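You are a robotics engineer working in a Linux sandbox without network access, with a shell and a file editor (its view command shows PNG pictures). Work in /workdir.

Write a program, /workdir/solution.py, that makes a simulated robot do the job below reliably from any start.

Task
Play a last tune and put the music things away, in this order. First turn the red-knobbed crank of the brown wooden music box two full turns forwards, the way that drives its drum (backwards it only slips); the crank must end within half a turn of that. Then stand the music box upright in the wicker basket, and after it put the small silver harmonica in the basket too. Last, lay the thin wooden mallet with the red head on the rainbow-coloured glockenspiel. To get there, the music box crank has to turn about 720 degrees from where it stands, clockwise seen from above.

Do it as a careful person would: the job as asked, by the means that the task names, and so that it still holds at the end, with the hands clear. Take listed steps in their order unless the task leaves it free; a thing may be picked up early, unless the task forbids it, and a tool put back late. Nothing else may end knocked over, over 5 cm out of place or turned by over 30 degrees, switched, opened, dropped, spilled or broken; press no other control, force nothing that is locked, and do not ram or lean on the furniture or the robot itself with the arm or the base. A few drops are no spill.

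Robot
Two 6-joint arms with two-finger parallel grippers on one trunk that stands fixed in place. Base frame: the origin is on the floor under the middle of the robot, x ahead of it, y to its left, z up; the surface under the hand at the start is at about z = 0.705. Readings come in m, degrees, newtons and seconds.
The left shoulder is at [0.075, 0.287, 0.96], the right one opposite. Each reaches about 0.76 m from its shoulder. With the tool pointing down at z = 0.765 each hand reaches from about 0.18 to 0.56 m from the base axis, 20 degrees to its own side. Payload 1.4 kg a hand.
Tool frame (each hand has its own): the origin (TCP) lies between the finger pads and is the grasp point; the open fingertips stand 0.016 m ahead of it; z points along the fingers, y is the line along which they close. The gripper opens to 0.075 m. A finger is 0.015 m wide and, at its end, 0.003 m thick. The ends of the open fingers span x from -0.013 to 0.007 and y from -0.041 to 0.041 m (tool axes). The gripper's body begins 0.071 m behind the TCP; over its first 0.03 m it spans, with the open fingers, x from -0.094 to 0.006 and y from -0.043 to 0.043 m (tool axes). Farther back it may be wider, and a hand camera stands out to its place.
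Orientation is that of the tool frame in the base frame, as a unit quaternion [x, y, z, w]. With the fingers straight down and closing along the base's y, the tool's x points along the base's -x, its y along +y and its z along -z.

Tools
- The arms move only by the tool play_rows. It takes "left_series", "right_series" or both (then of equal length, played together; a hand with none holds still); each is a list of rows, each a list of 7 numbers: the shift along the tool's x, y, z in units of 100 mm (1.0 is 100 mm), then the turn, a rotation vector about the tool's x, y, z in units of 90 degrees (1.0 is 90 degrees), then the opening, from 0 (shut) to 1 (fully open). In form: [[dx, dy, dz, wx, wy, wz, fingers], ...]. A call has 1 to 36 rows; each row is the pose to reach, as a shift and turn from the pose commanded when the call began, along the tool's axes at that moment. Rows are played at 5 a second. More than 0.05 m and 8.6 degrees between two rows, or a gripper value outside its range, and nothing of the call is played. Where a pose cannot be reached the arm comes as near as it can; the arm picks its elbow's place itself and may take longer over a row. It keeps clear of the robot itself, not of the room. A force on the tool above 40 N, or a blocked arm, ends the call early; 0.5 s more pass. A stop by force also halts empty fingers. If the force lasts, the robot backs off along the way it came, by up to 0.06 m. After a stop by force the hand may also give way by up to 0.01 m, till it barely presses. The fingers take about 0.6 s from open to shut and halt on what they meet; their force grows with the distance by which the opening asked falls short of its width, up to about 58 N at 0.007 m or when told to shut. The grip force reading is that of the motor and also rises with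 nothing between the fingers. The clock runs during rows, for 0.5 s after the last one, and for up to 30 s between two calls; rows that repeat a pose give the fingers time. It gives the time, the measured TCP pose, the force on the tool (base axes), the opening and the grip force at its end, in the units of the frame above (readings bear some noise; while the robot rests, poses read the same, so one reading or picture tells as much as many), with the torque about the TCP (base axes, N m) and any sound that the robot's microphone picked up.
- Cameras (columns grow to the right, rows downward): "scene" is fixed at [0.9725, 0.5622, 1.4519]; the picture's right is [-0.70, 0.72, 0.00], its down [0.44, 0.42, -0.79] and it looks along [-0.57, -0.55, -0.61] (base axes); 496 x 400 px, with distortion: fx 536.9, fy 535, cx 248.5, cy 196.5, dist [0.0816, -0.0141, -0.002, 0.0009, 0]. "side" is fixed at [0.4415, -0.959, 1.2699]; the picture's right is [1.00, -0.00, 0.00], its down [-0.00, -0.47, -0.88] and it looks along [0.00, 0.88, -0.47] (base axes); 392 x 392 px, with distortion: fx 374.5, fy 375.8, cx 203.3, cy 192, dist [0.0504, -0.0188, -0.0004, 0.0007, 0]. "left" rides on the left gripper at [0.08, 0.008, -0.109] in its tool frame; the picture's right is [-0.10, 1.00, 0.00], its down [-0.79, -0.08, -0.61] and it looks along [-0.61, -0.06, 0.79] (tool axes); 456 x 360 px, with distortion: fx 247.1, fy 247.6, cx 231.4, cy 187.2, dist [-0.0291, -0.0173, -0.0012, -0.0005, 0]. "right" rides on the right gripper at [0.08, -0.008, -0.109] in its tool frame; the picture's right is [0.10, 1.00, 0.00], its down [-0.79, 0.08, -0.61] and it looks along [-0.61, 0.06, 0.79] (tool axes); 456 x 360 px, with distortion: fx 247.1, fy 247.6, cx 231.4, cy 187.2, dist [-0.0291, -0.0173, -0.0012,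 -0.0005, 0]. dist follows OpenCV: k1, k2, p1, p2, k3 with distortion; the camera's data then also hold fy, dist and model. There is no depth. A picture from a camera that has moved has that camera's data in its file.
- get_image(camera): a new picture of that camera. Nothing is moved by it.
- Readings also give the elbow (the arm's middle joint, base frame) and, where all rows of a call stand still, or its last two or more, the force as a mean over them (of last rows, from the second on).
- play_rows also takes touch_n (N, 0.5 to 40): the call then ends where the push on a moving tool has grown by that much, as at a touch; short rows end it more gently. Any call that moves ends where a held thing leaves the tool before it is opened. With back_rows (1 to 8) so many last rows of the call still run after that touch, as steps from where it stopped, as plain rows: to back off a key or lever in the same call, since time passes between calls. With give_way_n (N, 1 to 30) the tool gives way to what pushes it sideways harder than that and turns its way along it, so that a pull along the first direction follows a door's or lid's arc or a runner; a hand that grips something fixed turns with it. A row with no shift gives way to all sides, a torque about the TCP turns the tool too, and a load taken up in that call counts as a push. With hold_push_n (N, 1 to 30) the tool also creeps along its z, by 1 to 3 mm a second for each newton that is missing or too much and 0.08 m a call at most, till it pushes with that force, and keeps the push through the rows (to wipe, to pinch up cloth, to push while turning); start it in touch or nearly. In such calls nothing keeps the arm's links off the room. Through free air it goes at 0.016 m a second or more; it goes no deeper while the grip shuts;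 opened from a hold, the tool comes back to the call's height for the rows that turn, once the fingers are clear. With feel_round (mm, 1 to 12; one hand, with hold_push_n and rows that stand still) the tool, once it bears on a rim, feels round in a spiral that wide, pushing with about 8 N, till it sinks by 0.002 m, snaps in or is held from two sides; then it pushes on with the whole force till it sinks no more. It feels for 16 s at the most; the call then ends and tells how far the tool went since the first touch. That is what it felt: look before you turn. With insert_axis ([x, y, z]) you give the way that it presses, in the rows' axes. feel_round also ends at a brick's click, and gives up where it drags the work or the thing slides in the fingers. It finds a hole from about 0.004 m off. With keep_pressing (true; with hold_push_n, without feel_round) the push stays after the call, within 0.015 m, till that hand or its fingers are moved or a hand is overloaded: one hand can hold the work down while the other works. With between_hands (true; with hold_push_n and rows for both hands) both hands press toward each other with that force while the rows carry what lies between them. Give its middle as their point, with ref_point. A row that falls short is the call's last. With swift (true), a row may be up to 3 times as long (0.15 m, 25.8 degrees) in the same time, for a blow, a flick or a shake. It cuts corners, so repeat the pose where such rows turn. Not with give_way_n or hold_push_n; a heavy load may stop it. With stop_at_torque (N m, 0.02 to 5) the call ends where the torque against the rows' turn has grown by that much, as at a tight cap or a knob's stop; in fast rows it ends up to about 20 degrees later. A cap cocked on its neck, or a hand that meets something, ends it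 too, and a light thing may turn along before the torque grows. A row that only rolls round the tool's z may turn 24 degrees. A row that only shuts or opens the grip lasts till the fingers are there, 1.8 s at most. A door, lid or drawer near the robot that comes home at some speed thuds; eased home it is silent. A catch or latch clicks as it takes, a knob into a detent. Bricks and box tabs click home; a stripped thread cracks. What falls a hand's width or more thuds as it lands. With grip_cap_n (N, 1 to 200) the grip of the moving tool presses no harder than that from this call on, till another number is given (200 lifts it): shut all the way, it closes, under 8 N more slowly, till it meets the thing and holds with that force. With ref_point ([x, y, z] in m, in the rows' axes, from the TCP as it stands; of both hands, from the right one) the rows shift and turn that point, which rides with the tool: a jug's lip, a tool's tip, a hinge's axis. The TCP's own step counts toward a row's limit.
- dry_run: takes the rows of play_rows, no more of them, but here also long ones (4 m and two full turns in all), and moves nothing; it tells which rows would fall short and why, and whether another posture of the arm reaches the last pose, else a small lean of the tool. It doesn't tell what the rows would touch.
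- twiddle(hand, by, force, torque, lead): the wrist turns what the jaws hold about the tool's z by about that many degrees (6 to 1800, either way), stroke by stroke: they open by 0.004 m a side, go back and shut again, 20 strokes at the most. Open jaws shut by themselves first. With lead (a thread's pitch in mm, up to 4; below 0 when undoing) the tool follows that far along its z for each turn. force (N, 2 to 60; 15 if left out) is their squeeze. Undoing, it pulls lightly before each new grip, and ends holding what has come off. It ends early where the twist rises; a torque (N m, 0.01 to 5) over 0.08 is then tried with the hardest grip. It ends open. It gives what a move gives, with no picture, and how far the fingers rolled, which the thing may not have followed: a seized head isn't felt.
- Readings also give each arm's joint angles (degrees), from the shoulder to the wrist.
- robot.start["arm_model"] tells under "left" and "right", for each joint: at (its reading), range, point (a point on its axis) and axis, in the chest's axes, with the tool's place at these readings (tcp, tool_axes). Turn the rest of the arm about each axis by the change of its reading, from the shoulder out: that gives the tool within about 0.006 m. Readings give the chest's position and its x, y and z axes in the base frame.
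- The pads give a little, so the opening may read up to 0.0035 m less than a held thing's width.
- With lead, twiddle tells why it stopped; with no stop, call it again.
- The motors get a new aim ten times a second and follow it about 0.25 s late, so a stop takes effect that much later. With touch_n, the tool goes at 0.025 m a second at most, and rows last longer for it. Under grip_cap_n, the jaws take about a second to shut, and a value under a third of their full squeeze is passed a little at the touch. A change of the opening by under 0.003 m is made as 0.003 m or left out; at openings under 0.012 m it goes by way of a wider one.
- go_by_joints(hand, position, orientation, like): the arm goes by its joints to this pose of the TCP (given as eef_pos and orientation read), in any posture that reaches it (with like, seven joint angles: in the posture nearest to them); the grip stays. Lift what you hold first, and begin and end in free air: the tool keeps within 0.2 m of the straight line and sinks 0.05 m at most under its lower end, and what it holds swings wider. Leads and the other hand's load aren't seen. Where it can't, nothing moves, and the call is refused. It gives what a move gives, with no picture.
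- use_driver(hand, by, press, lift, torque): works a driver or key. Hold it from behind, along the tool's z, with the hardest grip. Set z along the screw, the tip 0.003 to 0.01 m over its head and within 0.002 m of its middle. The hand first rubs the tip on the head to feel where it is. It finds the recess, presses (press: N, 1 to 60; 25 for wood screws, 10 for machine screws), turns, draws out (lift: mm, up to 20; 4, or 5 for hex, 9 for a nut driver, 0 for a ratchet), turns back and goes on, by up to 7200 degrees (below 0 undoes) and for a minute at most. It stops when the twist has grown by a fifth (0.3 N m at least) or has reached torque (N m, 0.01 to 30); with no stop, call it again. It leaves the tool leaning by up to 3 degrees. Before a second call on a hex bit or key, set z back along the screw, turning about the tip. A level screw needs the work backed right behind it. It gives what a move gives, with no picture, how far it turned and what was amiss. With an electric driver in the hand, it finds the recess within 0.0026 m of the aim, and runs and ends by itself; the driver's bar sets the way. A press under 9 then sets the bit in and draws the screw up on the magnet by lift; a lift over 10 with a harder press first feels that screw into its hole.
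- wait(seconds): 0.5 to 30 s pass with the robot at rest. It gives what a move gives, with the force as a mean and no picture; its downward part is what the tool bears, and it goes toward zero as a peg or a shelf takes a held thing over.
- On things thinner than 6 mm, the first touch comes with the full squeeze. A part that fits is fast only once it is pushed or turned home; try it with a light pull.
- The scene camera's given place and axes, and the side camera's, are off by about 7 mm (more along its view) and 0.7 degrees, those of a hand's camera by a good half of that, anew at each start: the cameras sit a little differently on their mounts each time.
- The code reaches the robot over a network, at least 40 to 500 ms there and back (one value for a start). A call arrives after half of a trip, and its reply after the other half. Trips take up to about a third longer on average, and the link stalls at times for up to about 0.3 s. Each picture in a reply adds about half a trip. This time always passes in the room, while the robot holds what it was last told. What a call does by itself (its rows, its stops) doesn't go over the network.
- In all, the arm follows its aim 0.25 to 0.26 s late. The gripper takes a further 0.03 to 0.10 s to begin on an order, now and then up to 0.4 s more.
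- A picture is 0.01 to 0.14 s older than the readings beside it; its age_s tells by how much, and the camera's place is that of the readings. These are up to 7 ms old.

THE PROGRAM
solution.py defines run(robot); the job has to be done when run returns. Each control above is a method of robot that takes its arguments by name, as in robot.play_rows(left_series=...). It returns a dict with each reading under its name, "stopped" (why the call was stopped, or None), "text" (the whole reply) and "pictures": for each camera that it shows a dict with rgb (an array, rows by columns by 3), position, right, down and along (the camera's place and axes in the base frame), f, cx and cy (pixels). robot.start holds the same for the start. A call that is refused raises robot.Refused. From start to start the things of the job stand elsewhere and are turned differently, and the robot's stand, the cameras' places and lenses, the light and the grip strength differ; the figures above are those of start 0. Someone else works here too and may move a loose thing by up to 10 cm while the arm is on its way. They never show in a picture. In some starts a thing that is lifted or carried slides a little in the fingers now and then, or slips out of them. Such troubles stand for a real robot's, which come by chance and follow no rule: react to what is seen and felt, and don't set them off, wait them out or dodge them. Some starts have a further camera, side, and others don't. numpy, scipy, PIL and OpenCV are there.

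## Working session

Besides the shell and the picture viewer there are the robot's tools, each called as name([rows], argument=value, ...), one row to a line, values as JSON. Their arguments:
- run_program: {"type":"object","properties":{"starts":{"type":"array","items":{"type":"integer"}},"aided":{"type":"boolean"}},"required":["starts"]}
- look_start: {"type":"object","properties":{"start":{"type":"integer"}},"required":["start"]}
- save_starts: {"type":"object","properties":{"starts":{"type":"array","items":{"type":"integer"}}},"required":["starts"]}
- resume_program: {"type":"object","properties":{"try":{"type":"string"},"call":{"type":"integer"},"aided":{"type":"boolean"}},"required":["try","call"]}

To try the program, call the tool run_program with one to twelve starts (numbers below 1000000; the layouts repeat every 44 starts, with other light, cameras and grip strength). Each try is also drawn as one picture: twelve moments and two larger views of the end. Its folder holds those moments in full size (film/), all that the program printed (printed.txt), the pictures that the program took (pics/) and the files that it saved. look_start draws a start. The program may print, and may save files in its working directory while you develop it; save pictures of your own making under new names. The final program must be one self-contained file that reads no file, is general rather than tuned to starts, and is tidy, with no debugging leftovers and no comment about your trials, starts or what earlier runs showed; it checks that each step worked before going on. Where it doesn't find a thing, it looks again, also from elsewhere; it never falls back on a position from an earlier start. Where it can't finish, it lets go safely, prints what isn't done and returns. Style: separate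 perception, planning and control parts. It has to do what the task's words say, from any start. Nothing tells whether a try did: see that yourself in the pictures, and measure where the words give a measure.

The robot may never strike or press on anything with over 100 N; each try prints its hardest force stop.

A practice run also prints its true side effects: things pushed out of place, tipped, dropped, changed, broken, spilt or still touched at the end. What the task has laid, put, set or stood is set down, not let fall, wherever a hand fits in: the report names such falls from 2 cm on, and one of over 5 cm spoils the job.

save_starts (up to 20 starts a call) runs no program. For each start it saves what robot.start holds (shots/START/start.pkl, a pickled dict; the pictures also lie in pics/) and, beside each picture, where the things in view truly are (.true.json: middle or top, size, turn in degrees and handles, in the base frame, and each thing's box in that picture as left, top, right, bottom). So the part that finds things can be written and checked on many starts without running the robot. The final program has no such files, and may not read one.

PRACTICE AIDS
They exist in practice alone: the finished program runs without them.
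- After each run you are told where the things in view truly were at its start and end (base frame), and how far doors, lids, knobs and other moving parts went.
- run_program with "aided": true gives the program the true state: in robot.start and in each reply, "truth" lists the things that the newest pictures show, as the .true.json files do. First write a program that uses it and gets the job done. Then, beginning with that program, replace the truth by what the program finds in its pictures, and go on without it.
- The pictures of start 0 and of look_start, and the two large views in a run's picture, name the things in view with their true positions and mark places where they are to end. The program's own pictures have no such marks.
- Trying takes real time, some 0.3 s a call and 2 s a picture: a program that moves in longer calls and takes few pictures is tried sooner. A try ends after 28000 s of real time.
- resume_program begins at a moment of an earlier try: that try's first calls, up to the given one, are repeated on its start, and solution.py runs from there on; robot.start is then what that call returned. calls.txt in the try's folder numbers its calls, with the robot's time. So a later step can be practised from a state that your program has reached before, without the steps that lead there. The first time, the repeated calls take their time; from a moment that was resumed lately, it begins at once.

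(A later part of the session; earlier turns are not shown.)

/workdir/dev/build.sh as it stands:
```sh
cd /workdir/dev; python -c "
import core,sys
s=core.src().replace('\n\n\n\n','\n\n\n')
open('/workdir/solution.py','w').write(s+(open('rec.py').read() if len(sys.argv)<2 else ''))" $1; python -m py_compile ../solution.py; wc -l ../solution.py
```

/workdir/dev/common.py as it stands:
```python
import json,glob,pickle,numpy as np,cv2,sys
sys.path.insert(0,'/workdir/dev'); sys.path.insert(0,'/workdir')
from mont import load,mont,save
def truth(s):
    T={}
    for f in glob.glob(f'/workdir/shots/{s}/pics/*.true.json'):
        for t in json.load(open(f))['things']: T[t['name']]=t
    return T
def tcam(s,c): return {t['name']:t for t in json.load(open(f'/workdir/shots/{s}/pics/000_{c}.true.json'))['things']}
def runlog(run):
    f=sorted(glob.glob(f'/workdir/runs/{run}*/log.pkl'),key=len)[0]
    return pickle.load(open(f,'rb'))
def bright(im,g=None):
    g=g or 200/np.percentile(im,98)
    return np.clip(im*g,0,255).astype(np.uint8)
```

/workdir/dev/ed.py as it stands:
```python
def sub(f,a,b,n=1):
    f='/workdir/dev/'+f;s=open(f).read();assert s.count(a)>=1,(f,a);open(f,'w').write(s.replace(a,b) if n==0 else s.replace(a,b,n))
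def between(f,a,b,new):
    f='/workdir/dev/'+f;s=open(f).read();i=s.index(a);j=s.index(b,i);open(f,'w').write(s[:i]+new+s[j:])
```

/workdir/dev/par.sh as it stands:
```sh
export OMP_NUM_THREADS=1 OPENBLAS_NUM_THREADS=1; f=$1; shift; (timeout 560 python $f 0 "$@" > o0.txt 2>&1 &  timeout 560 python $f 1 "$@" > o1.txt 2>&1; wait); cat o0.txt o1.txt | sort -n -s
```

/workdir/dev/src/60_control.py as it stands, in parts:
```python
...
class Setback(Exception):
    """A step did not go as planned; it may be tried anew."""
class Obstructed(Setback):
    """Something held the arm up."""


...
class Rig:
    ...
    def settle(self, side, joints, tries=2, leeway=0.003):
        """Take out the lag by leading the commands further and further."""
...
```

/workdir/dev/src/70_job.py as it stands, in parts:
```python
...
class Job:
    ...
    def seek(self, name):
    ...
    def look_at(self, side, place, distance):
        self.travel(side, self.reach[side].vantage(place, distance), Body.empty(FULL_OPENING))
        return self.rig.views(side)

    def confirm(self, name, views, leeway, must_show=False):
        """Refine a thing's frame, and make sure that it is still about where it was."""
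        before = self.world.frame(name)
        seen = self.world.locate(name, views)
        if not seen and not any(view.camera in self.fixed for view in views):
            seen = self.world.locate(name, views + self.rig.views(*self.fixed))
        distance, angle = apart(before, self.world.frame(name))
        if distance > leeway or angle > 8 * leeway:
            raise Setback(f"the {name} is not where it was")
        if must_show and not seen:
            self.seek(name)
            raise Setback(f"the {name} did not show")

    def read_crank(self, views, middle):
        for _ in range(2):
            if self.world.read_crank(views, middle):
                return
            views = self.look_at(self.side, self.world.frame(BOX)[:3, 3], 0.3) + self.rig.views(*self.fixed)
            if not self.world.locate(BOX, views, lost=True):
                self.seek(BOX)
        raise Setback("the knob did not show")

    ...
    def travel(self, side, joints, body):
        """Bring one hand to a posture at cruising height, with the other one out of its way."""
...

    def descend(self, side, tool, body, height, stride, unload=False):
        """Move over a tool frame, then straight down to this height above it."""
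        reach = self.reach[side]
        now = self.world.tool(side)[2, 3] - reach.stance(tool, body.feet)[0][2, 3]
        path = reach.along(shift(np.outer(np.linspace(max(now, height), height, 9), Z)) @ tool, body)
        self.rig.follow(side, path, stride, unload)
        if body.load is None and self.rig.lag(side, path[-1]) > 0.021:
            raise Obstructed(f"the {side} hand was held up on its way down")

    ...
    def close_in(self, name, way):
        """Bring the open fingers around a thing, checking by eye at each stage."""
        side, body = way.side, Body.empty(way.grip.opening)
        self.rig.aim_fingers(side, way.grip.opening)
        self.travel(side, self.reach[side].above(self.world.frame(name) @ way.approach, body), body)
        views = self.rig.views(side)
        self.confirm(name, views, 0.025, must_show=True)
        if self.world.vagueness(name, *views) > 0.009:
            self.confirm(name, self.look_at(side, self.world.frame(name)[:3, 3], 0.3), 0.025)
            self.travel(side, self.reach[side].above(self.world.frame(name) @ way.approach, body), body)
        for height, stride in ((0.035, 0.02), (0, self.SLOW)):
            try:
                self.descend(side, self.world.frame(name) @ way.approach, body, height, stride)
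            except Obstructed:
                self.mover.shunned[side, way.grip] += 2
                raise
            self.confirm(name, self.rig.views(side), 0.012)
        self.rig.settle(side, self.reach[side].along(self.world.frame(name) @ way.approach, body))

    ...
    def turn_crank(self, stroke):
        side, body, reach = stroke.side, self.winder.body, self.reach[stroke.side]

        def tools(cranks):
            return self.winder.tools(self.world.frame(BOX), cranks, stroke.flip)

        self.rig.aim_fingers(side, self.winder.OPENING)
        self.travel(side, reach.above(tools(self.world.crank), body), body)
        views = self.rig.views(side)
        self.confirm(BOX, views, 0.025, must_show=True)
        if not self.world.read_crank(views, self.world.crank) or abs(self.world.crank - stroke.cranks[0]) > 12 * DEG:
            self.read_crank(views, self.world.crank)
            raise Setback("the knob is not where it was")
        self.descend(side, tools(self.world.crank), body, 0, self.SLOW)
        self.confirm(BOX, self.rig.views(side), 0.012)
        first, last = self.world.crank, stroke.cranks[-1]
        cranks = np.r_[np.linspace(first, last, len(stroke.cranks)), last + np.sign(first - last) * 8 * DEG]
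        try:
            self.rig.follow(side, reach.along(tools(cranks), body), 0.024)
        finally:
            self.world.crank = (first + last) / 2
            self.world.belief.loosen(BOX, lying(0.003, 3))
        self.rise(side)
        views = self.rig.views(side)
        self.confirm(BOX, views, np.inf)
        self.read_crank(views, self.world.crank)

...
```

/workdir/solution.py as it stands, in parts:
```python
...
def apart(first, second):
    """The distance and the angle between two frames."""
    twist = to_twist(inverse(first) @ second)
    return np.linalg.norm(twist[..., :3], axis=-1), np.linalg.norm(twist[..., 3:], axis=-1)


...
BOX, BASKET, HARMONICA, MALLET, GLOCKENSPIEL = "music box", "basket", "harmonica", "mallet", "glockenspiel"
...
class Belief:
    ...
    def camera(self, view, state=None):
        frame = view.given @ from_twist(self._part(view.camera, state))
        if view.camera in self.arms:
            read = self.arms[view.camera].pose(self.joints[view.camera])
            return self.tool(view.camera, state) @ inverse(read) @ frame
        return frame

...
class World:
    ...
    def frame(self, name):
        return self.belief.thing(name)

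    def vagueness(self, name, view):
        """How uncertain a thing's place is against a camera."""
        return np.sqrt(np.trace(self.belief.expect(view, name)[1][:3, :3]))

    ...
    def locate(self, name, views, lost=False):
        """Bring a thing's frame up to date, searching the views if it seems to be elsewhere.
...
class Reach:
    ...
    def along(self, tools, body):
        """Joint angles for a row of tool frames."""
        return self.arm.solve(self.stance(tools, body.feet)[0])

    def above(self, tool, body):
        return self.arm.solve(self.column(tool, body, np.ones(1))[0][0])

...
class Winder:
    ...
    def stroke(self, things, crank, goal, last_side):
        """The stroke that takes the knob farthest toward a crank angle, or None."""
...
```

run_program(starts=[1046,1047,1048,1049,1050,1051,1052,1053,1054,1055,1057,1083])

```text
start 1046: the program ran to its end; ended at 314 s after 165 calls; force stops 0; side effects: none; picture: runs/024_start1046/film.png
truly, at the start (base frame, m): music box crank middle [0.432, -0.028, 0.812], turned to -0.0 degrees (shut 0.0, open 360.0); music box middle [0.482, 0.005, 0.744], turned -158.0 degrees; basket top [0.667, 0.305, 0.713], turned 74.0 degrees; harmonica middle [0.355, 0.292, 0.715], turned -105.0 degrees; wicker basket middle [0.667, 0.305, 0.77], turned 74.0 degrees; glockenspiel mallet middle [0.454, -0.327, 0.713], turned -59.0 degrees; toy glockenspiel middle [0.599, -0.24, 0.718], turned -90.0 degrees; music box drum middle [0.493, -0.002, 0.769], turned to 0.0 degrees (shut 0.0, open 360.0)
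truly, at the end (base frame, m): music box crank middle [0.586, 0.242, 0.82], turned to 718.7 degrees (shut 0.0, open 360.0); music box middle [0.645, 0.235, 0.752], turned 162.0 degrees; basket top [0.672, 0.302, 0.713], turned 72.0 degrees; harmonica middle [0.707, 0.342, 0.723], turned -78.0 degrees; wicker basket middle [0.672, 0.302, 0.77], turned 72.0 degrees; glockenspiel mallet middle [0.6, -0.221, 0.738], turned -90.0 degrees; toy glockenspiel middle [0.599, -0.24, 0.718], turned -90.0 degrees
truly, parts that move: music box crank turns from 0 (shut) to 360 (open) degrees: -0 at the start, -0 to 719.9 on the way, 718.7 at the end; music box drum turns from 0 (shut) to 360 (open) degrees: 0 at the start, 0 to 40 on the way, 40 at the end; left birch drawer slides from 0 (shut) to 304 (open) mm: 0 at the start, 0 to 0 on the way, 0 at the end; middle birch drawer slides from 0 (shut) to 304 (open) mm: 0 at the start, 0 to 0 on the way, 0 at the end; top grey drawer slides from 0 (shut) to 296 (open) mm: 0 at the start, 0 to 0 on the way, 0 at the end; shape sorter lid turns from 0 (shut) to 115 (open) degrees: -0 at the start, -0 to -0 on the way, -0 at the end

start 1047: the program ran to its end; ended at 283 s after 118 calls; force stops 0; side effects: none; picture: runs/024_start1047/film.png
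truly, at the start (base frame, m): music box crank middle [0.303, -0.014, 0.812], turned to -0.0 degrees (shut 0.0, open 360.0); music box middle [0.359, -0.035, 0.744], turned 148.0 degrees; basket top [0.639, 0.305, 0.713], turned 126.0 degrees; harmonica middle [0.305, 0.202, 0.715], turned 72.0 degrees; wicker basket middle [0.639, 0.305, 0.77], turned 126.0 degrees; glockenspiel mallet middle [0.367, -0.283, 0.713], turned 117.0 degrees; toy glockenspiel middle [0.524, -0.254, 0.718], turned 94.0 degrees; music box drum middle [0.359, -0.048, 0.769], turned to 0.0 degrees (shut 0.0, open 360.0); middle birch drawer middle [0.431, -0.328, 0.591], slid to 0.0 (shut 0.0, open 0.304); green hexagon block middle [0.658, -0.303, 0.724], turned -39.0 degrees; blue cylinder block middle [0.658, -0.197, 0.724], turned -73.0 degrees; yellow triangle block middle [0.685, -0.247, 0.724], turned -56.0 degrees; red cube block middle [0.68, -0.144, 0.721], turned -90.0 degrees; blue stacking ring middle [0.635, -0.074, 0.714], turned -90.0 degrees; shape sorter lid middle [0.813, -0.219, 0.794], turned to -0.0 degrees (shut 0.0, open 115.0); shape sorter box middle [0.815, -0.219, 0.747], turned -90.0 degrees
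truly, at the end (base frame, m): music box crank middle [0.562, 0.402, 0.82], turned to 714.3 degrees (shut 0.0, open 360.0); music box middle [0.608, 0.364, 0.752], turned 127.0 degrees; harmonica middle [0.654, 0.227, 0.723], turned 141.0 degrees; wicker basket middle [0.639, 0.305, 0.77], turned 127.0 degrees; glockenspiel mallet middle [0.523, -0.275, 0.738], turned 92.0 degrees; toy glockenspiel middle [0.527, -0.254, 0.718], turned 92.0 degrees
truly, parts that move: music box crank turns from 0 (shut) to 360 (open) degrees: -0 at the start, -0 to 714.3 on the way, 714.3 at the end; music box drum turns from 0 (shut) to 360 (open) degrees: 0 at the start, 0 to 39.8 on the way, 39.8 at the end; middle birch drawer slides from 0 (shut) to 304 (open) mm: 0 at the start, 0 to 0 on the way, 0 at the end; shape sorter lid turns from 0 (shut) to 115 (open) degrees: -0 at the start, -0 to -0 on the way, -0 at the end; left birch drawer slides from 0 (shut) to 304 (open) mm: 0 at the start, 0 to 0 on the way, 0 at the end; top grey drawer slides from 0 (shut) to 296 (open) mm: 0 at the start, 0 to 0 on the way, 0 at the end

start 1048: the program ran to its end; ended at 331 s after 166 calls; force stops 0; side effects: none; picture: runs/024_start1048/film.png
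truly, at the start (base frame, m): music box crank middle [0.437, -0.301, 0.812], turned to -0.0 degrees (shut 0.0, open 360.0); music box middle [0.489, -0.272, 0.744], turned -162.0 degrees; basket top [0.566, 0.197, 0.713], turned 177.0 degrees; harmonica middle [0.393, -0.116, 0.715], turned 19.0 degrees; wicker basket middle [0.566, 0.197, 0.77], turned 177.0 degrees; glockenspiel mallet middle [0.319, -0.415, 0.713], turned 118.0 degrees; toy glockenspiel middle [0.473, -0.47, 0.718], turned -82.0 degrees; music box drum middle [0.499, -0.28, 0.769], turned to 0.0 degrees (shut 0.0, open 360.0)
truly, at the end (base frame, m): music box crank middle [0.47, 0.26, 0.82], turned to 704.6 degrees (shut 0.0, open 360.0); music box middle [0.486, 0.201, 0.752], turned 88.0 degrees; basket top [0.566, 0.197, 0.713], turned 177.0 degrees; harmonica middle [0.64, 0.225, 0.723], turned -125.0 degrees; wicker basket middle [0.566, 0.197, 0.77], turned 177.0 degrees; glockenspiel mallet middle [0.475, -0.489, 0.738], turned 99.0 degrees; toy glockenspiel middle [0.473, -0.47, 0.718], turned -82.0 degrees
truly, parts that move: music box crank turns from 0 (shut) to 360 (open) degrees: -0 at the start, -0 to 722.9 on the way, 704.6 at the end; music box drum turns from 0 (shut) to 360 (open) degrees: 0 at the start, 0 to 40.2 on the way, 40.2 at the end; middle birch drawer slides from 0 (shut) to 304 (open) mm: 0 at the start, 0 to 0 on the way, 0 at the end; shape sorter lid turns from 0 (shut) to 115 (open) degrees: -0 at the start, -0 to -0 on the way, -0 at the end; left birch drawer slides from 0 (shut) to 304 (open) mm: 0 at the start, 0 to 0 on the way, 0 at the end
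Trying again: the music box is not where it was.
Trying again: the left arm was stopped in row 11 (left hand): the held thing left the tool; the commanded pose is now the measured one.
Trying again: the harmonica left the fingers.

start 1049: the program ran to its end; ended at 246 s after 131 calls; force stops 0; side effects: none; picture: runs/024_start1049/film.png
truly, at the start (base frame, m): music box crank middle [0.494, 0.17, 0.812], turned to -0.0 degrees (shut 0.0, open 360.0); music box middle [0.445, 0.204, 0.744], turned -46.0 degrees; basket top [0.55, 0.48, 0.713], turned 0.0 degrees; harmonica middle [0.303, 0.351, 0.715], turned 83.0 degrees; wicker basket middle [0.55, 0.48, 0.77], turned 0.0 degrees; glockenspiel mallet middle [0.334, -0.141, 0.713], turned 78.0 degrees; toy glockenspiel middle [0.501, -0.131, 0.718], turned 118.0 degrees; middle birch drawer middle [0.431, -0.278, 0.591], slid to 0.0 (shut 0.0, open 0.304); music box drum middle [0.448, 0.217, 0.769], turned to 0.0 degrees (shut 0.0, open 360.0); green hexagon block middle [0.658, -0.119, 0.724], turned -39.0 degrees; yellow triangle block middle [0.685, -0.063, 0.724], turned -56.0 degrees; blue cylinder block middle [0.658, -0.013, 0.724], turned -73.0 degrees
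truly, at the end (base frame, m): music box crank middle [0.46, 0.54, 0.82], turned to 716.2 degrees (shut 0.0, open 360.0); music box middle [0.473, 0.482, 0.752], turned 91.0 degrees; basket top [0.55, 0.48, 0.713], turned 0.0 degrees; harmonica middle [0.589, 0.482, 0.723], turned -137.0 degrees; wicker basket middle [0.55, 0.48, 0.77], turned 0.0 degrees; glockenspiel mallet middle [0.511, -0.151, 0.738], turned 119.0 degrees; toy glockenspiel middle [0.501, -0.131, 0.718], turned 118.0 degrees; music box drum middle [0.462, 0.475, 0.777], turned to 39.9 degrees (shut 0.0, open 360.0)
truly, parts that move: music box crank turns from 0 (shut) to 360 (open) degrees: -0 at the start, -4.4 to 717.3 on the way, 716.2 at the end; middle birch drawer slides from 0 (shut) to 304 (open) mm: 0 at the start, 0 to 0 on the way, 0 at the end; music box drum turns from 0 (shut) to 360 (open) degrees: 0 at the start, 0 to 39.9 on the way, 39.9 at the end; left birch drawer slides from 0 (shut) to 304 (open) mm: 0 at the start, 0 to 0 on the way, 0 at the end; top grey drawer slides from 0 (shut) to 296 (open) mm: 0 at the start, 0 to 0 on the way, 0 at the end; shape sorter lid turns from 0 (shut) to 115 (open) degrees: -0 at the start, -0 to -0 on the way, -0 at the end
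Trying again: the harmonica is not where it was.

start 1050: the program ran to its end; ended at 321 s after 173 calls; force stops 0; side effects: none; picture: runs/024_start1050/film.png
truly, at the start (base frame, m): music box crank middle [0.411, -0.014, 0.812], turned to -0.0 degrees (shut 0.0, open 360.0); music box middle [0.466, -0.037, 0.744], turned 147.0 degrees; basket top [0.693, 0.257, 0.713], turned -104.0 degrees; harmonica middle [0.335, 0.083, 0.715], turned -106.0 degrees; wicker basket middle [0.693, 0.257, 0.77], turned -104.0 degrees; glockenspiel mallet middle [0.413, -0.432, 0.713], turned 9.0 degrees; toy glockenspiel middle [0.606, -0.34, 0.718], turned -90.0 degrees; music box drum middle [0.466, -0.05, 0.769], turned to 0.0 degrees (shut 0.0, open 360.0)
truly, at the end (base frame, m): music box crank middle [0.597, 0.167, 0.82], turned to 712.5 degrees (shut 0.0, open 360.0); music box middle [0.657, 0.163, 0.752], turned 162.0 degrees; basket top [0.691, 0.245, 0.713], turned -108.0 degrees; harmonica middle [0.69, 0.293, 0.723], turned 85.0 degrees; wicker basket middle [0.691, 0.245, 0.77], turned -108.0 degrees; glockenspiel mallet middle [0.607, -0.359, 0.738], turned 91.0 degrees; toy glockenspiel middle [0.606, -0.34, 0.718], turned -90.0 degrees
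truly, parts that move: music box crank turns from 0 (shut) to 360 (open) degrees: -0 at the start, -0 to 712.5 on the way, 712.5 at the end; music box drum turns from 0 (shut) to 360 (open) degrees: 0 at the start, 0 to 39.6 on the way, 39.6 at the end; left birch drawer slides from 0 (shut) to 304 (open) mm: 0 at the start, 0 to 0 on the way, 0 at the end; middle birch drawer slides from 0 (shut) to 304 (open) mm: 0 at the start, 0 to 0 on the way, 0 at the end; top grey drawer slides from 0 (shut) to 296 (open) mm: 0 at the start, 0 to 0 on the way, 0 at the end; shape sorter lid turns from 0 (shut) to 115 (open) degrees: -0 at the start, -0 to -0 on the way, -0 at the end
Trying again: the harmonica is not where it was.

start 1051: the program ran to its end; ended at 226 s after 124 calls; force stops 0; side effects: none; picture: runs/024_start1051/film.png
truly, at the start (base frame, m): music box crank middle [0.508, 0.219, 0.812], turned to -0.0 degrees (shut 0.0, open 360.0); music box middle [0.455, 0.193, 0.744], turned 15.0 degrees; basket top [0.5, 0.415, 0.713], turned 0.0 degrees; harmonica middle [0.285, 0.227, 0.715], turned 39.0 degrees; wicker basket middle [0.5, 0.415, 0.77], turned 0.0 degrees; glockenspiel mallet middle [0.29, -0.208, 0.713], turned 118.0 degrees; toy glockenspiel middle [0.45, -0.071, 0.718], turned 82.0 degrees; green hexagon block middle [0.608, -0.184, 0.724], turned -39.0 degrees; middle birch drawer middle [0.381, -0.328, 0.591], slid to 0.0 (shut 0.0, open 0.304); yellow triangle block middle [0.635, -0.128, 0.724], turned -56.0 degrees; music box drum middle [0.445, 0.202, 0.769], turned to 0.0 degrees (shut 0.0, open 360.0); blue cylinder block middle [0.608, -0.078, 0.724], turned -73.0 degrees; red cube block middle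 [0.63, -0.025, 0.721], turned -90.0 degrees; shape sorter lid middle [0.763, -0.1, 0.794], turned to -0.0 degrees (shut 0.0, open 115.0); blue stacking ring middle [0.585, 0.045, 0.714], turned -90.0 degrees; shape sorter box middle [0.765, -0.1, 0.747], turned -90.0 degrees
truly, at the end (base frame, m): music box crank middle [0.405, 0.472, 0.82], turned to 712.3 degrees (shut 0.0, open 360.0); music box middle [0.42, 0.414, 0.752], turned 90.0 degrees; basket top [0.5, 0.415, 0.713], turned 0.0 degrees; harmonica middle [0.546, 0.433, 0.723], turned 140.0 degrees; wicker basket middle [0.5, 0.415, 0.77], turned 0.0 degrees; glockenspiel mallet middle [0.452, -0.053, 0.738], turned -98.0 degrees; toy glockenspiel middle [0.451, -0.071, 0.718], turned 82.0 degrees; music box drum middle [0.409, 0.407, 0.777], turned to 39.9 degrees (shut 0.0, open 360.0)
truly, parts that move: music box crank turns from 0 (shut) to 360 (open) degrees: -0 at the start, -0 to 717.3 on the way, 712.3 at the end; middle birch drawer slides from 0 (shut) to 304 (open) mm: 0 at the start, 0 to 0 on the way, 0 at the end; music box drum turns from 0 (shut) to 360 (open) degrees: 0 at the start, 0 to 39.9 on the way, 39.9 at the end; shape sorter lid turns from 0 (shut) to 115 (open) degrees: -0 at the start, -0 to -0 on the way, -0 at the end; left birch drawer slides from 0 (shut) to 304 (open) mm: 0 at the start, 0 to 0 on the way, 0 at the end

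start 1052: the program ran to its end; ended at 525 s after 274 calls; force stops 0; side effects: none; picture: runs/024_start1052/film.png
truly, at the start (base frame, m): music box crank middle [0.599, -0.062, 0.812], turned to -0.0 degrees (shut 0.0, open 360.0); music box middle [0.61, -0.12, 0.744], turned 90.0 degrees; basket top [0.796, 0.203, 0.713], turned -176.0 degrees; harmonica middle [0.513, 0.059, 0.715], turned 140.0 degrees; wicker basket middle [0.796, 0.203, 0.77], turned -176.0 degrees; glockenspiel mallet middle [0.408, -0.275, 0.713], turned -167.0 degrees; toy glockenspiel middle [0.63, -0.34, 0.718], turned -90.0 degrees; music box drum middle [0.599, -0.127, 0.769], turned to 0.0 degrees (shut 0.0, open 360.0)
truly, at the end (base frame, m): music box crank middle [0.872, 0.236, 0.82], turned to 721.3 degrees (shut 0.0, open 360.0); music box middle [0.815, 0.222, 0.752], turned 3.0 degrees; basket top [0.794, 0.201, 0.713], turned -176.0 degrees; harmonica middle [0.707, 0.184, 0.723], turned -86.0 degrees; wicker basket middle [0.794, 0.201, 0.77], turned -176.0 degrees; glockenspiel mallet middle [0.628, -0.322, 0.738], turned -90.0 degrees; toy glockenspiel middle [0.63, -0.34, 0.718], turned -90.0 degrees
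truly, parts that move: music box crank turns from 0 (shut) to 360 (open) degrees: -0 at the start, -0 to 722.9 on the way, 721.3 at the end; music box drum turns from 0 (shut) to 360 (open) degrees: 0 at the start, 0 to 40.3 on the way, 40.3 at the end; left birch drawer slides from 0 (shut) to 304 (open) mm: 0 at the start, 0 to 0 on the way, 0 at the end; shape sorter lid turns from 0 (shut) to 115 (open) degrees: -0 at the start, -0 to -0 on the way, -0 at the end; top grey drawer slides from 0 (shut) to 296 (open) mm: 0 at the start, 0 to 0 on the way, 0 at the end; middle birch drawer slides from 0 (shut) to 304 (open) mm: 0 at the start, 0 to 0 on the way, 0 at the end

start 1053: the program ran to its end; ended at 276 s after 142 calls; force stops 0; side effects: none; picture: runs/024_start1053/film.png
truly, at the start (base frame, m): music box crank middle [0.493, -0.305, 0.812], turned to -0.0 degrees (shut 0.0, open 360.0); music box middle [0.478, -0.248, 0.744], turned -86.0 degrees; basket top [0.616, 0.067, 0.713], turned 173.0 degrees; harmonica middle [0.344, 0.157, 0.715], turned -8.0 degrees; wicker basket middle [0.616, 0.067, 0.77], turned 173.0 degrees; glockenspiel mallet middle [0.328, -0.417, 0.713], turned 50.0 degrees; toy glockenspiel middle [0.518, -0.477, 0.718], turned -105.0 degrees; music box drum middle [0.488, -0.24, 0.769], turned to 0.0 degrees (shut 0.0, open 360.0)
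truly, at the end (base frame, m): music box crank middle [0.491, 0.055, 0.82], turned to 717.4 degrees (shut 0.0, open 360.0); music box middle [0.55, 0.061, 0.752], turned 174.0 degrees; basket top [0.616, 0.067, 0.713], turned 173.0 degrees; harmonica middle [0.693, 0.092, 0.723], turned -22.0 degrees; wicker basket middle [0.616, 0.067, 0.77], turned 173.0 degrees; glockenspiel mallet middle [0.514, -0.495, 0.738], turned 74.0 degrees; toy glockenspiel middle [0.518, -0.477, 0.718], turned -105.0 degrees
truly, parts that move: music box crank turns from 0 (shut) to 360 (open) degrees: -0 at the start, -0 to 727.8 on the way, 717.4 at the end; music box drum turns from 0 (shut) to 360 (open) degrees: 0 at the start, 0 to 40.4 on the way, 40.4 at the end; middle birch drawer slides from 0 (shut) to 304 (open) mm: 0 at the start, 0 to 0 on the way, 0 at the end; shape sorter lid turns from 0 (shut) to 115 (open) degrees: -0 at the start, -0 to -0 on the way, -0 at the end; left birch drawer slides from 0 (shut) to 304 (open) mm: 0 at the start, 0 to 0 on the way, 0 at the end; right birch drawer slides from 0 (shut) to 304 (open) mm: 0 at the start, 0 to 0 on the way, 0 at the end

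start 1054: the program ran to its end; ended at 289 s after 129 calls; force stops 0; side effects: none; picture: runs/024_start1054/film.png
truly, at the start (base frame, m): music box crank middle [0.482, 0.005, 0.812], turned to -0.0 degrees (shut 0.0, open 360.0); music box middle [0.43, 0.033, 0.744], turned -39.0 degrees; basket top [0.666, 0.332, 0.713], turned 11.0 degrees; harmonica middle [0.289, 0.208, 0.715], turned -79.0 degrees; wicker basket middle [0.666, 0.332, 0.77], turned 11.0 degrees; glockenspiel mallet middle [0.383, -0.176, 0.713], turned 73.0 degrees; toy glockenspiel middle [0.524, -0.182, 0.718], turned -80.0 degrees; middle birch drawer middle [0.431, -0.328, 0.591], slid to 0.0 (shut 0.0, open 0.304); music box drum middle [0.431, 0.046, 0.769], turned to 0.0 degrees (shut 0.0, open 360.0); green hexagon block middle [0.658, -0.228, 0.724], turned -39.0 degrees; yellow triangle block middle [0.685, -0.172, 0.724], turned -56.0 degrees; blue cylinder block middle [0.658, -0.122, 0.724], turned -73.0 degrees; red cube block middle [0.68, -0.069, 0.721], turned -90.0 degrees; blue stacking ring middle [0.635, 0.001, 0.714], turned -90.0 degrees
truly, at the end (base frame, m): music box crank middle [0.604, 0.258, 0.82], turned to 712.0 degrees (shut 0.0, open 360.0); music box middle [0.577, 0.312, 0.752], turned -78.0 degrees; basket top [0.666, 0.332, 0.713], turned 11.0 degrees; harmonica middle [0.694, 0.361, 0.723], turned -16.0 degrees; wicker basket middle [0.666, 0.332, 0.77], turned 11.0 degrees; glockenspiel mallet middle [0.52, -0.165, 0.738], turned -81.0 degrees; toy glockenspiel middle [0.524, -0.182, 0.718], turned -80.0 degrees
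truly, parts that move: music box crank turns from 0 (shut) to 360 (open) degrees: -0 at the start, -0 to 719.4 on the way, 712 at the end; middle birch drawer slides from 0 (shut) to 304 (open) mm: 0 at the start, 0 to 0 on the way, 0 at the end; music box drum turns from 0 (shut) to 360 (open) degrees: 0 at the start, 0 to 40.2 on the way, 40.2 at the end; left birch drawer slides from 0 (shut) to 304 (open) mm: 0 at the start, 0 to 0 on the way, 0 at the end; shape sorter lid turns from 0 (shut) to 115 (open) degrees: -0 at the start, -0 to -0 on the way, -0 at the end
Trying again: the harmonica is not where it was.

start 1055: the program ran to its end; ended at 707 s after 317 calls; force stops 0; side effects: none; picture: runs/024_start1055/film.png
truly, at the start (base frame, m): music box crank middle [0.578, -0.012, 0.812], turned to -0.0 degrees (shut 0.0, open 360.0); music box middle [0.589, -0.07, 0.744], turned 90.0 degrees; basket top [0.739, 0.312, 0.713], turned -151.0 degrees; harmonica middle [0.424, 0.121, 0.715], turned 164.0 degrees; wicker basket middle [0.739, 0.312, 0.77], turned -151.0 degrees; glockenspiel mallet middle [0.433, -0.246, 0.713], turned -69.0 degrees; toy glockenspiel middle [0.609, -0.29, 0.718], turned -90.0 degrees; music box drum middle [0.578, -0.077, 0.769], turned to 0.0 degrees (shut 0.0, open 360.0)
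truly, at the end (base frame, m): music box crank middle [0.583, -0.018, 0.812], turned to 718.6 degrees (shut 0.0, open 360.0); music box middle [0.532, -0.048, 0.744], turned 18.0 degrees; basket top [0.737, 0.309, 0.713], turned -150.0 degrees; harmonica middle [0.424, 0.121, 0.715], turned 164.0 degrees; wicker basket middle [0.737, 0.309, 0.77], turned -150.0 degrees; glockenspiel mallet middle [0.433, -0.246, 0.713], turned -69.0 degrees; toy glockenspiel middle [0.609, -0.29, 0.718], turned -90.0 degrees
truly, parts that move: music box crank turns from 0 (shut) to 360 (open) degrees: -0 at the start, -0 to 718.6 on the way, 718.6 at the end; music box drum turns from 0 (shut) to 360 (open) degrees: 0 at the start, 0 to 40 on the way, 40 at the end; left birch drawer slides from 0 (shut) to 304 (open) mm: 0 at the start, 0 to 0 on the way, 0 at the end; middle birch drawer slides from 0 (shut) to 304 (open) mm: 0 at the start, 0 to 0 on the way, 0 at the end; top grey drawer slides from 0 (shut) to 296 (open) mm: 0 at the start, 0 to 0 on the way, 0 at the end; shape sorter lid turns from 0 (shut) to 115 (open) degrees: -0 at the start, -0 to -0 on the way, -0 at the end
Trying again: the music box did not show.
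Trying again: the music box did not show.
Trying again: the music box did not show.
Trying again: the music box did not show.
Trying again: the music box did not show.
Trying again: the music box did not show.
Trying again: the music box did not show.
Trying again: the music box did not show.
Trying again: the music box did not show.
Trying again: the music box did not show.
Trying again: the music box did not show.
Trying again: the music box did not show.
Trying again: the music box did not show.
Trying again: the music box did not show.
Not done: standing the music box in the basket (the music box did not show).
Not done: putting the harmonica in the basket (it has to wait for standing the music box in the basket).
Not done: laying the mallet on the glockenspiel (it has to wait for standing the music box in the basket).

start 1057: the program ran to its end; ended at 399 s after 210 calls; force stops 0; side effects: none; picture: runs/024_start1057/film.png
truly, at the start (base frame, m): music box crank middle [0.624, 0.038, 0.812], turned to -0.0 degrees (shut 0.0, open 360.0); music box middle [0.635, -0.02, 0.744], turned 90.0 degrees; basket top [0.82, 0.282, 0.713], turned -26.0 degrees; harmonica middle [0.374, 0.313, 0.715], turned 146.0 degrees; wicker basket middle [0.82, 0.282, 0.77], turned -26.0 degrees; glockenspiel mallet middle [0.511, -0.15, 0.713], turned 70.0 degrees; toy glockenspiel middle [0.655, -0.24, 0.718], turned -90.0 degrees; middle birch drawer middle [0.481, -0.278, 0.591], slid to 0.0 (shut 0.0, open 0.304); music box drum middle [0.624, -0.027, 0.769], turned to 0.0 degrees (shut 0.0, open 360.0); green hexagon block middle [0.803, -0.299, 0.724], turned -39.0 degrees
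truly, at the end (base frame, m): music box crank middle [0.863, 0.22, 0.82], turned to 710.7 degrees (shut 0.0, open 360.0); music box middle [0.805, 0.233, 0.752], turned -28.0 degrees; basket top [0.806, 0.267, 0.713], turned -30.0 degrees; harmonica middle [0.744, 0.341, 0.723], turned -120.0 degrees; wicker basket middle [0.806, 0.267, 0.77], turned -30.0 degrees; glockenspiel mallet middle [0.657, -0.22, 0.738], turned -90.0 degrees; toy glockenspiel middle [0.655, -0.24, 0.718], turned -90.0 degrees
truly, parts that move: music box crank turns from 0 (shut) to 360 (open) degrees: -0 at the start, -10.7 to 716 on the way, 710.7 at the end; middle birch drawer slides from 0 (shut) to 304 (open) mm: 0 at the start, 0 to 0 on the way, 0 at the end; music box drum turns from 0 (shut) to 360 (open) degrees: 0 at the start, 0 to 39.9 on the way, 39.9 at the end; left birch drawer slides from 0 (shut) to 304 (open) mm: 0 at the start, 0 to 0 on the way, 0 at the end; shape sorter lid turns from 0 (shut) to 115 (open) degrees: -0 at the start, -0 to -0 on the way, -0 at the end

start 1083: the program ran to its end; ended at 445 s after 197 calls; force stops 0; side effects: none; picture: runs/024_start1083/film.png
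truly, at the start (base frame, m): music box crank middle [0.434, -0.205, 0.812], turned to -0.0 degrees (shut 0.0, open 360.0); music box middle [0.484, -0.237, 0.744], turned 136.0 degrees; basket top [0.649, 0.097, 0.713], turned 24.0 degrees; harmonica middle [0.357, 0.095, 0.715], turned -62.0 degrees; wicker basket middle [0.649, 0.097, 0.77], turned 24.0 degrees; glockenspiel mallet middle [0.302, -0.318, 0.713], turned 73.0 degrees; toy glockenspiel middle [0.486, -0.503, 0.718], turned 74.0 degrees
truly, at the end (base frame, m): music box crank middle [0.759, 0.204, 0.82], turned to 713.1 degrees (shut 0.0, open 360.0); music box middle [0.711, 0.168, 0.752], turned 23.0 degrees; basket top [0.677, 0.112, 0.713], turned 21.0 degrees; harmonica middle [0.659, 0.073, 0.723], turned -40.0 degrees; wicker basket middle [0.677, 0.112, 0.77], turned 21.0 degrees; glockenspiel mallet middle [0.48, -0.519, 0.738], turned 74.0 degrees; toy glockenspiel middle [0.486, -0.503, 0.718], turned 74.0 degrees
truly, parts that move: music box crank turns from 0 (shut) to 360 (open) degrees: -0 at the start, -0 to 716.1 on the way, 713.1 at the end; music box drum turns from 0 (shut) to 360 (open) degrees: 0 at the start, 0 to 39.8 on the way, 39.8 at the end; middle birch drawer slides from 0 (shut) to 304 (open) mm: 0 at the start, 0 to 0 on the way, 0 at the end; left birch drawer slides from 0 (shut) to 304 (open) mm: 0 at the start, 0 to 0 on the way, 0 at the end; shape sorter lid turns from 0 (shut) to 115 (open) degrees: -0 at the start, -0 to -0 on the way, -0 at the end
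Trying again: the harmonica is not where it was.
```

```bash
cd /workdir; n=$(grep -n "did not show" runs/024_start1055/trace.txt | head -1 | cut -d: -f1); sed -n "$((n-32)),$((n+16))p" runs/024_start1055/trace.txt | grep -v -E "locate (harmo|malle|glock)" | cut -c1-150; cd dev; timeout 550 python replay.py 024_start1055
```

```text
 75 follow r to (0.582 -0.036 0.816 -86) lean 41 el 40 off [1, 1, 5] F [-2, 0, 2] w 0.0515 
 76 locate music ok (0.594 -0.061 0.705 90) ri 0.84/0.5  
 77 follow r to (0.582 -0.035 0.781 -87) lean 40 el 40 off [0, 0, 1] F [0, -1, 1] w 0.0515 
 78 locate music ok (0.594 -0.060 0.705 90) ri 0.60/0.6 +2  
 79 fingers right ask 0.0000 got 0.0297 
 80 follow r to (0.578 -0.036 0.959 -78) lean 46 el 40 off [-2, -2, 0] F [6, 2, -3] w 0.0297 
 81 locate music ok (0.601 -0.058 0.886 89) ri 0.53/0.6  
 82 follow r to (0.563 -0.018 0.944 -161) lean 40 el 58 off [-2, 1, 7] F [-7, -4, -6] w 0.0297 
 85 locate music ok (0.539 -0.032 0.874 19) sc 0.00/0.0 si 0.72/0.6 ri 0.65/0.6  
 85 locate baske ok (0.722 0.314 0.703 31) sc 0.73/1.0 si 0.73/0.2 ri 0.67/0.4  
 86 follow r to (0.564 -0.018 0.810 -161) lean 40 el 75 off [-2, 0, 5] F [-1, -1, -3] w 0.0297 
 87 follow r to (0.564 -0.018 0.775 -161) lean 40 el 77 off [-4, -1, 4] F [-2, 0, 6] w 0.0297 
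 88 fingers right ask 0.0457 got 0.0457 
 89 follow r to (0.560 -0.020 0.887 -161) lean 39 el 68 off [0, -1, -2] F [0, 0, -3] w 0.0457 
 92 locate music ok (0.537 -0.037 0.705 19) sc 0.40/0.9 si 0.85/1.0 ri 0.79/0.2 +9  
 92 locate baske ok (0.723 0.314 0.703 31) sc 0.70/1.0 si 0.71/0.2 ri 0.67/0.5  
 92 read_crank True -719 true None 
 92 basket_aid None [9s]
 92 transfer music box left g[3] cost 6.9 (0.740 0.343 0.712 16) 
 93 follow r to (0.200 -0.560 1.000 120) lean 0 el 84 off [0, 0, 0] F [1, -2, -1] w 0.0747 
 94 follow l to (0.558 -0.020 0.886 -161) lean 48 el 42 off [0, -2, 0] F [-6, 7, -2] w 0.0520 
 95 locate music UNSEEN (0.536 -0.038 0.705 19) le 0.76/0.1  
 97 locate music UNSEEN (0.536 -0.038 0.705 20) le 0.77/0.1 sc 0.37/0.9 si 0.00/0.0 +3  
 98 follow l to (0.200 0.560 1.000 -120) lean 0 el 83 off [1, 1, 0] F [2, 5, 1] w 0.0750 
 99 follow r to (0.463 -0.078 0.900 -151) lean 10 el 58 off [-1, 2, -1] F [-2, -1, 0] w 0.0747 
102 locate music ok (0.536 -0.037 0.705 19) ri 0.91/1.0 sc 0.40/0.9 si 0.88/1.0  
102 PRINT Trying again: the music box did not show.
105 locate music ok (0.536 -0.037 0.705 19) sc 0.40/0.9 si 0.87/1.0 ri 0.91/1.0  
105 locate baske ok (0.723 0.316 0.703 31) sc 0.72/1.0 si 0.54/0.3 ri 0.00/0.0 +18  
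105 read_crank True -720 true None 
105 basket_aid None [10s]
105 transfer music box left g[3] cost 6.8 (0.740 0.345 0.712 16) 
106 follow r to (0.200 -0.560 1.000 120) lean 0 el 84 off [-1, 0, 0] F [1, -3, 1] w 0.0747 
107 follow l to (0.558 -0.017 0.886 -161) lean 48 el 45 off [-2, -2, 0] F [-6, 6, 0] w 0.0520 
108 locate music UNSEEN (0.536 -0.037 0.705 19) le 0.73/0.1  
110 locate music UNSEEN (0.536 -0.037 0.705 20) le 0.73/0.1 sc 0.37/0.9 si 0.00/0.0 +3  
111 follow l to (0.200 0.560 1.000 -120) lean 0 el 83 off [1, 0, 0] F [3, 4, 3] w 0.0750 
112 follow r to (0.463 -0.078 0.900 -151) lean 10 el 59 off [-2, 1, -1] F [-3, -3, -1] w 0.0747 
115 locate music ok (0.536 -0.037 0.705 19) ri 0.90/1.0 sc 0.38/0.9 si 0.88/1.0  
115 PRINT Trying again: the music box did not show.
024_start1055 184 316
```

```bash
cd /workdir/dev; python vw.py 024_start1055 music 4:scene 97:left 97:scene 102:scene 102:right 102:side; python - <<'EOF'
import cv2
a=cv2.imread('/workdir/v/a.png');cv2.imwrite('/workdir/v/a.png',a)
EOF
```

```text
4:scene True ['scene 0.46/0.9', 'side 0.79/1.0', 'left 0.00/0.0', 'right 0.73/1.0'] [ 0.588 -0.067  0.705]
97:left False ['left 0.77/0.1', 'scene 0.37/0.9', 'side 0.00/0.0'] [ 0.536 -0.038  0.705]
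97:scene False ['left 0.77/0.1', 'scene 0.37/0.9', 'side 0.00/0.0'] [ 0.536 -0.038  0.705]
102:scene True ['right 0.91/1.0', 'scene 0.40/0.9', 'side 0.88/1.0'] [ 0.536 -0.037  0.705]
102:right True ['right 0.91/1.0', 'scene 0.40/0.9', 'side 0.88/1.0'] [ 0.536 -0.037  0.705]
102:side True ['right 0.91/1.0', 'scene 0.40/0.9', 'side 0.88/1.0'] [ 0.536 -0.037  0.705]
```

View /workdir/v/a.png

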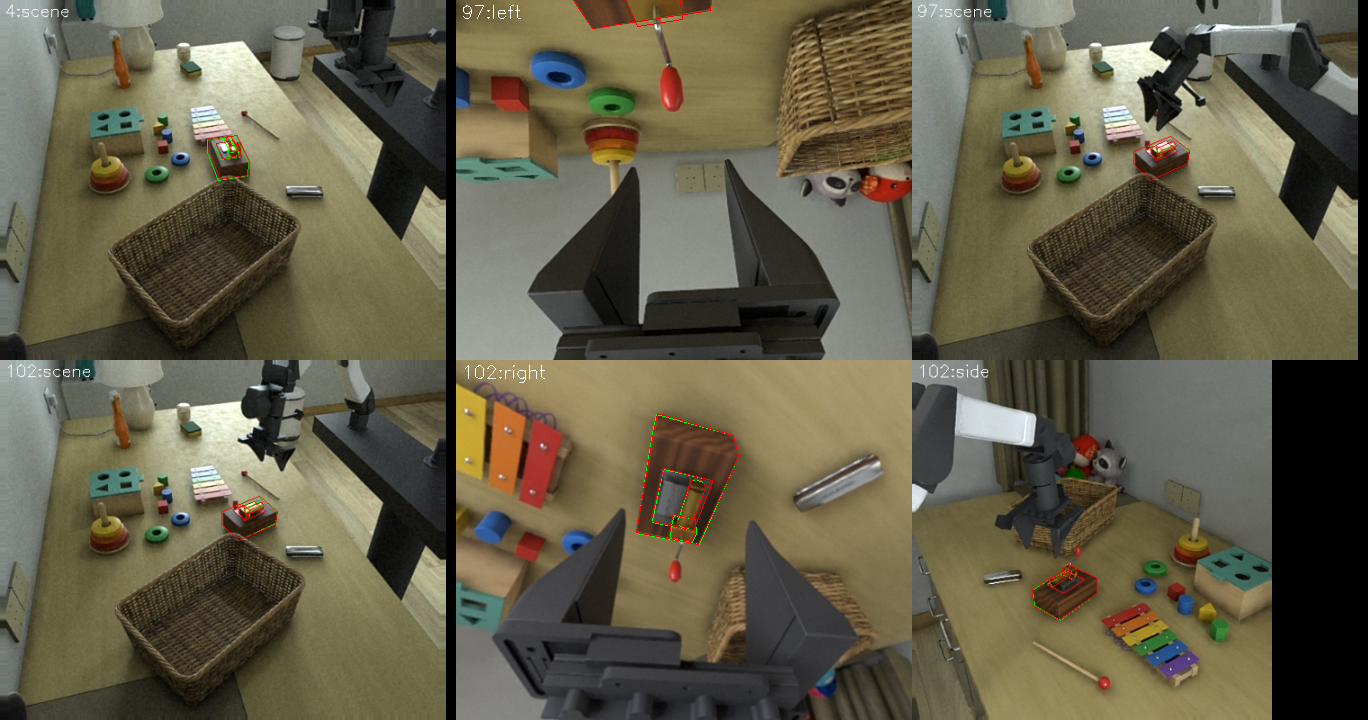

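```bash
cd /workdir/dev; cat > e7.py <<'EOF'
from ed import *
sub('src/60_control.py','"""Something held the arm up."""','"""Something held the arm up, or hid a thing from its camera."""')
f='src/70_job.py'
between(f,'    def confirm(self','    def read_crank(','''    def confirm(self, name, views, leeway):
        """Refine a thing's frame, and make sure that it is still about where it was. Returns whether it was seen."""
        before = self.world.frame(name)
        seen = self.world.locate(name, views)
        if not seen and not any(view.camera in self.fixed for view in views):
            seen = self.world.locate(name, views + self.rig.views(*self.fixed))
        distance, angle = apart(before, self.world.frame(name))
        if distance > leeway or angle > 8 * leeway:
            raise Setback(f"the {name} is not where it was")
        return seen

''')
sub(f,'''    def descend(self, side''','''    def hover(self, side, name, approach, body):
        """Bring a hand over a frame on a thing, and return its view from there. If that tells too little,
        the hand first looks from elsewhere."""
        def arrive():
            self.travel(side, self.reach[side].above(self.world.frame(name) @ approach, body), body)
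            return self.rig.views(side)

        views = arrive()
        if self.confirm(name, views, 0.025) and self.world.vagueness(name, *views) < 0.009:
            return views
        if self.confirm(name, self.look_at(side, self.world.frame(name)[:3, 3], 0.3), 0.025):
            return arrive()
        self.seek(name)
        raise Obstructed(f"the {name} did not show")

    def descend(self, side''')
between(f,'''        self.travel(side, self.reach[side].above(self.world.frame(name) @ way.approach, body), body)
        views''','''        self.rig.settle(side, self.reach[side].along(self.world.frame(name) @ way.approach''','''        try:
            self.hover(side, name, way.approach, body)
            for height, stride in ((0.035, 0.02), (0, self.SLOW)):
                self.descend(side, self.world.frame(name) @ way.approach, body, height, stride)
                self.confirm(name, self.rig.views(side), 0.012)
        except Obstructed:
            self.mover.shunned[side, way.grip] += 2
            raise
''')
sub(f,'''        self.travel(side, reach.above(tools(self.world.crank), body), body)
        views = self.rig.views(side)
        self.confirm(BOX, views, 0.025, must_show=True)
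''','''        views = self.hover(side, BOX, self.winder.tools(np.eye(4), self.world.crank, stroke.flip), body)
''')
EOF
python e7.py; bash build.sh; grep -n must_show ../solution.py; bash par.sh fake.py 43 2; grep -n -A32 "def turn_crank" src/70_job.py | head -30
```

```text
2097 ../solution.py
2 l-203 l-376 l-567 l-720 musi l0:2.4 harm l26:5.2 mall r1:0.1 calls 72 rows 860 22s
43 r-167 r-335 r-526 r-697 r-720 bask l1:0.0 musi r2:5.8 musi l4:2.9 harm l21:3.1 bask l70:1.9 mall r0:0.1 calls 120 rows 1220 23s
336:    def turn_crank(self, stroke):
337-        side, body, reach = stroke.side, self.winder.body, self.reach[stroke.side]
338-
339-        def tools(cranks):
340-            return self.winder.tools(self.world.frame(BOX), cranks, stroke.flip)
341-
342-        self.rig.aim_fingers(side, self.winder.OPENING)
343-        views = self.hover(side, BOX, self.winder.tools(np.eye(4), self.world.crank, stroke.flip), body)
344-        if not self.world.read_crank(views, self.world.crank) or abs(self.world.crank - stroke.cranks[0]) > 12 * DEG:
345-            self.read_crank(views, self.world.crank)
346-            raise Setback("the knob is not where it was")
347-        self.descend(side, tools(self.world.crank), body, 0, self.SLOW)
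348-        self.confirm(BOX, self.rig.views(side), 0.012)
349-        first, last = self.world.crank, stroke.cranks[-1]
350-        cranks = np.r_[np.linspace(first, last, len(stroke.cranks)), last + np.sign(first - last) * 8 * DEG]
351-        try:
352-            self.rig.follow(side, reach.along(tools(cranks), body), 0.024)
353-        finally:
354-            self.world.crank = (first + last) / 2
355-            self.world.belief.loosen(BOX, lying(0.003, 3))
356-        self.rise(side)
357-        views = self.rig.views(side)
358-        self.confirm(BOX, views, np.inf)
359-        self.read_crank(views, self.world.crank)
360-
361-    def put(self, name):
362-        host = HOSTS[name]
363-        if self.world.held_by(self.side):
364-            if self.carried.goal[2, 3] > TABLE + BASKET_FLOOR / 2:
365-                return self.deliver(name)
```

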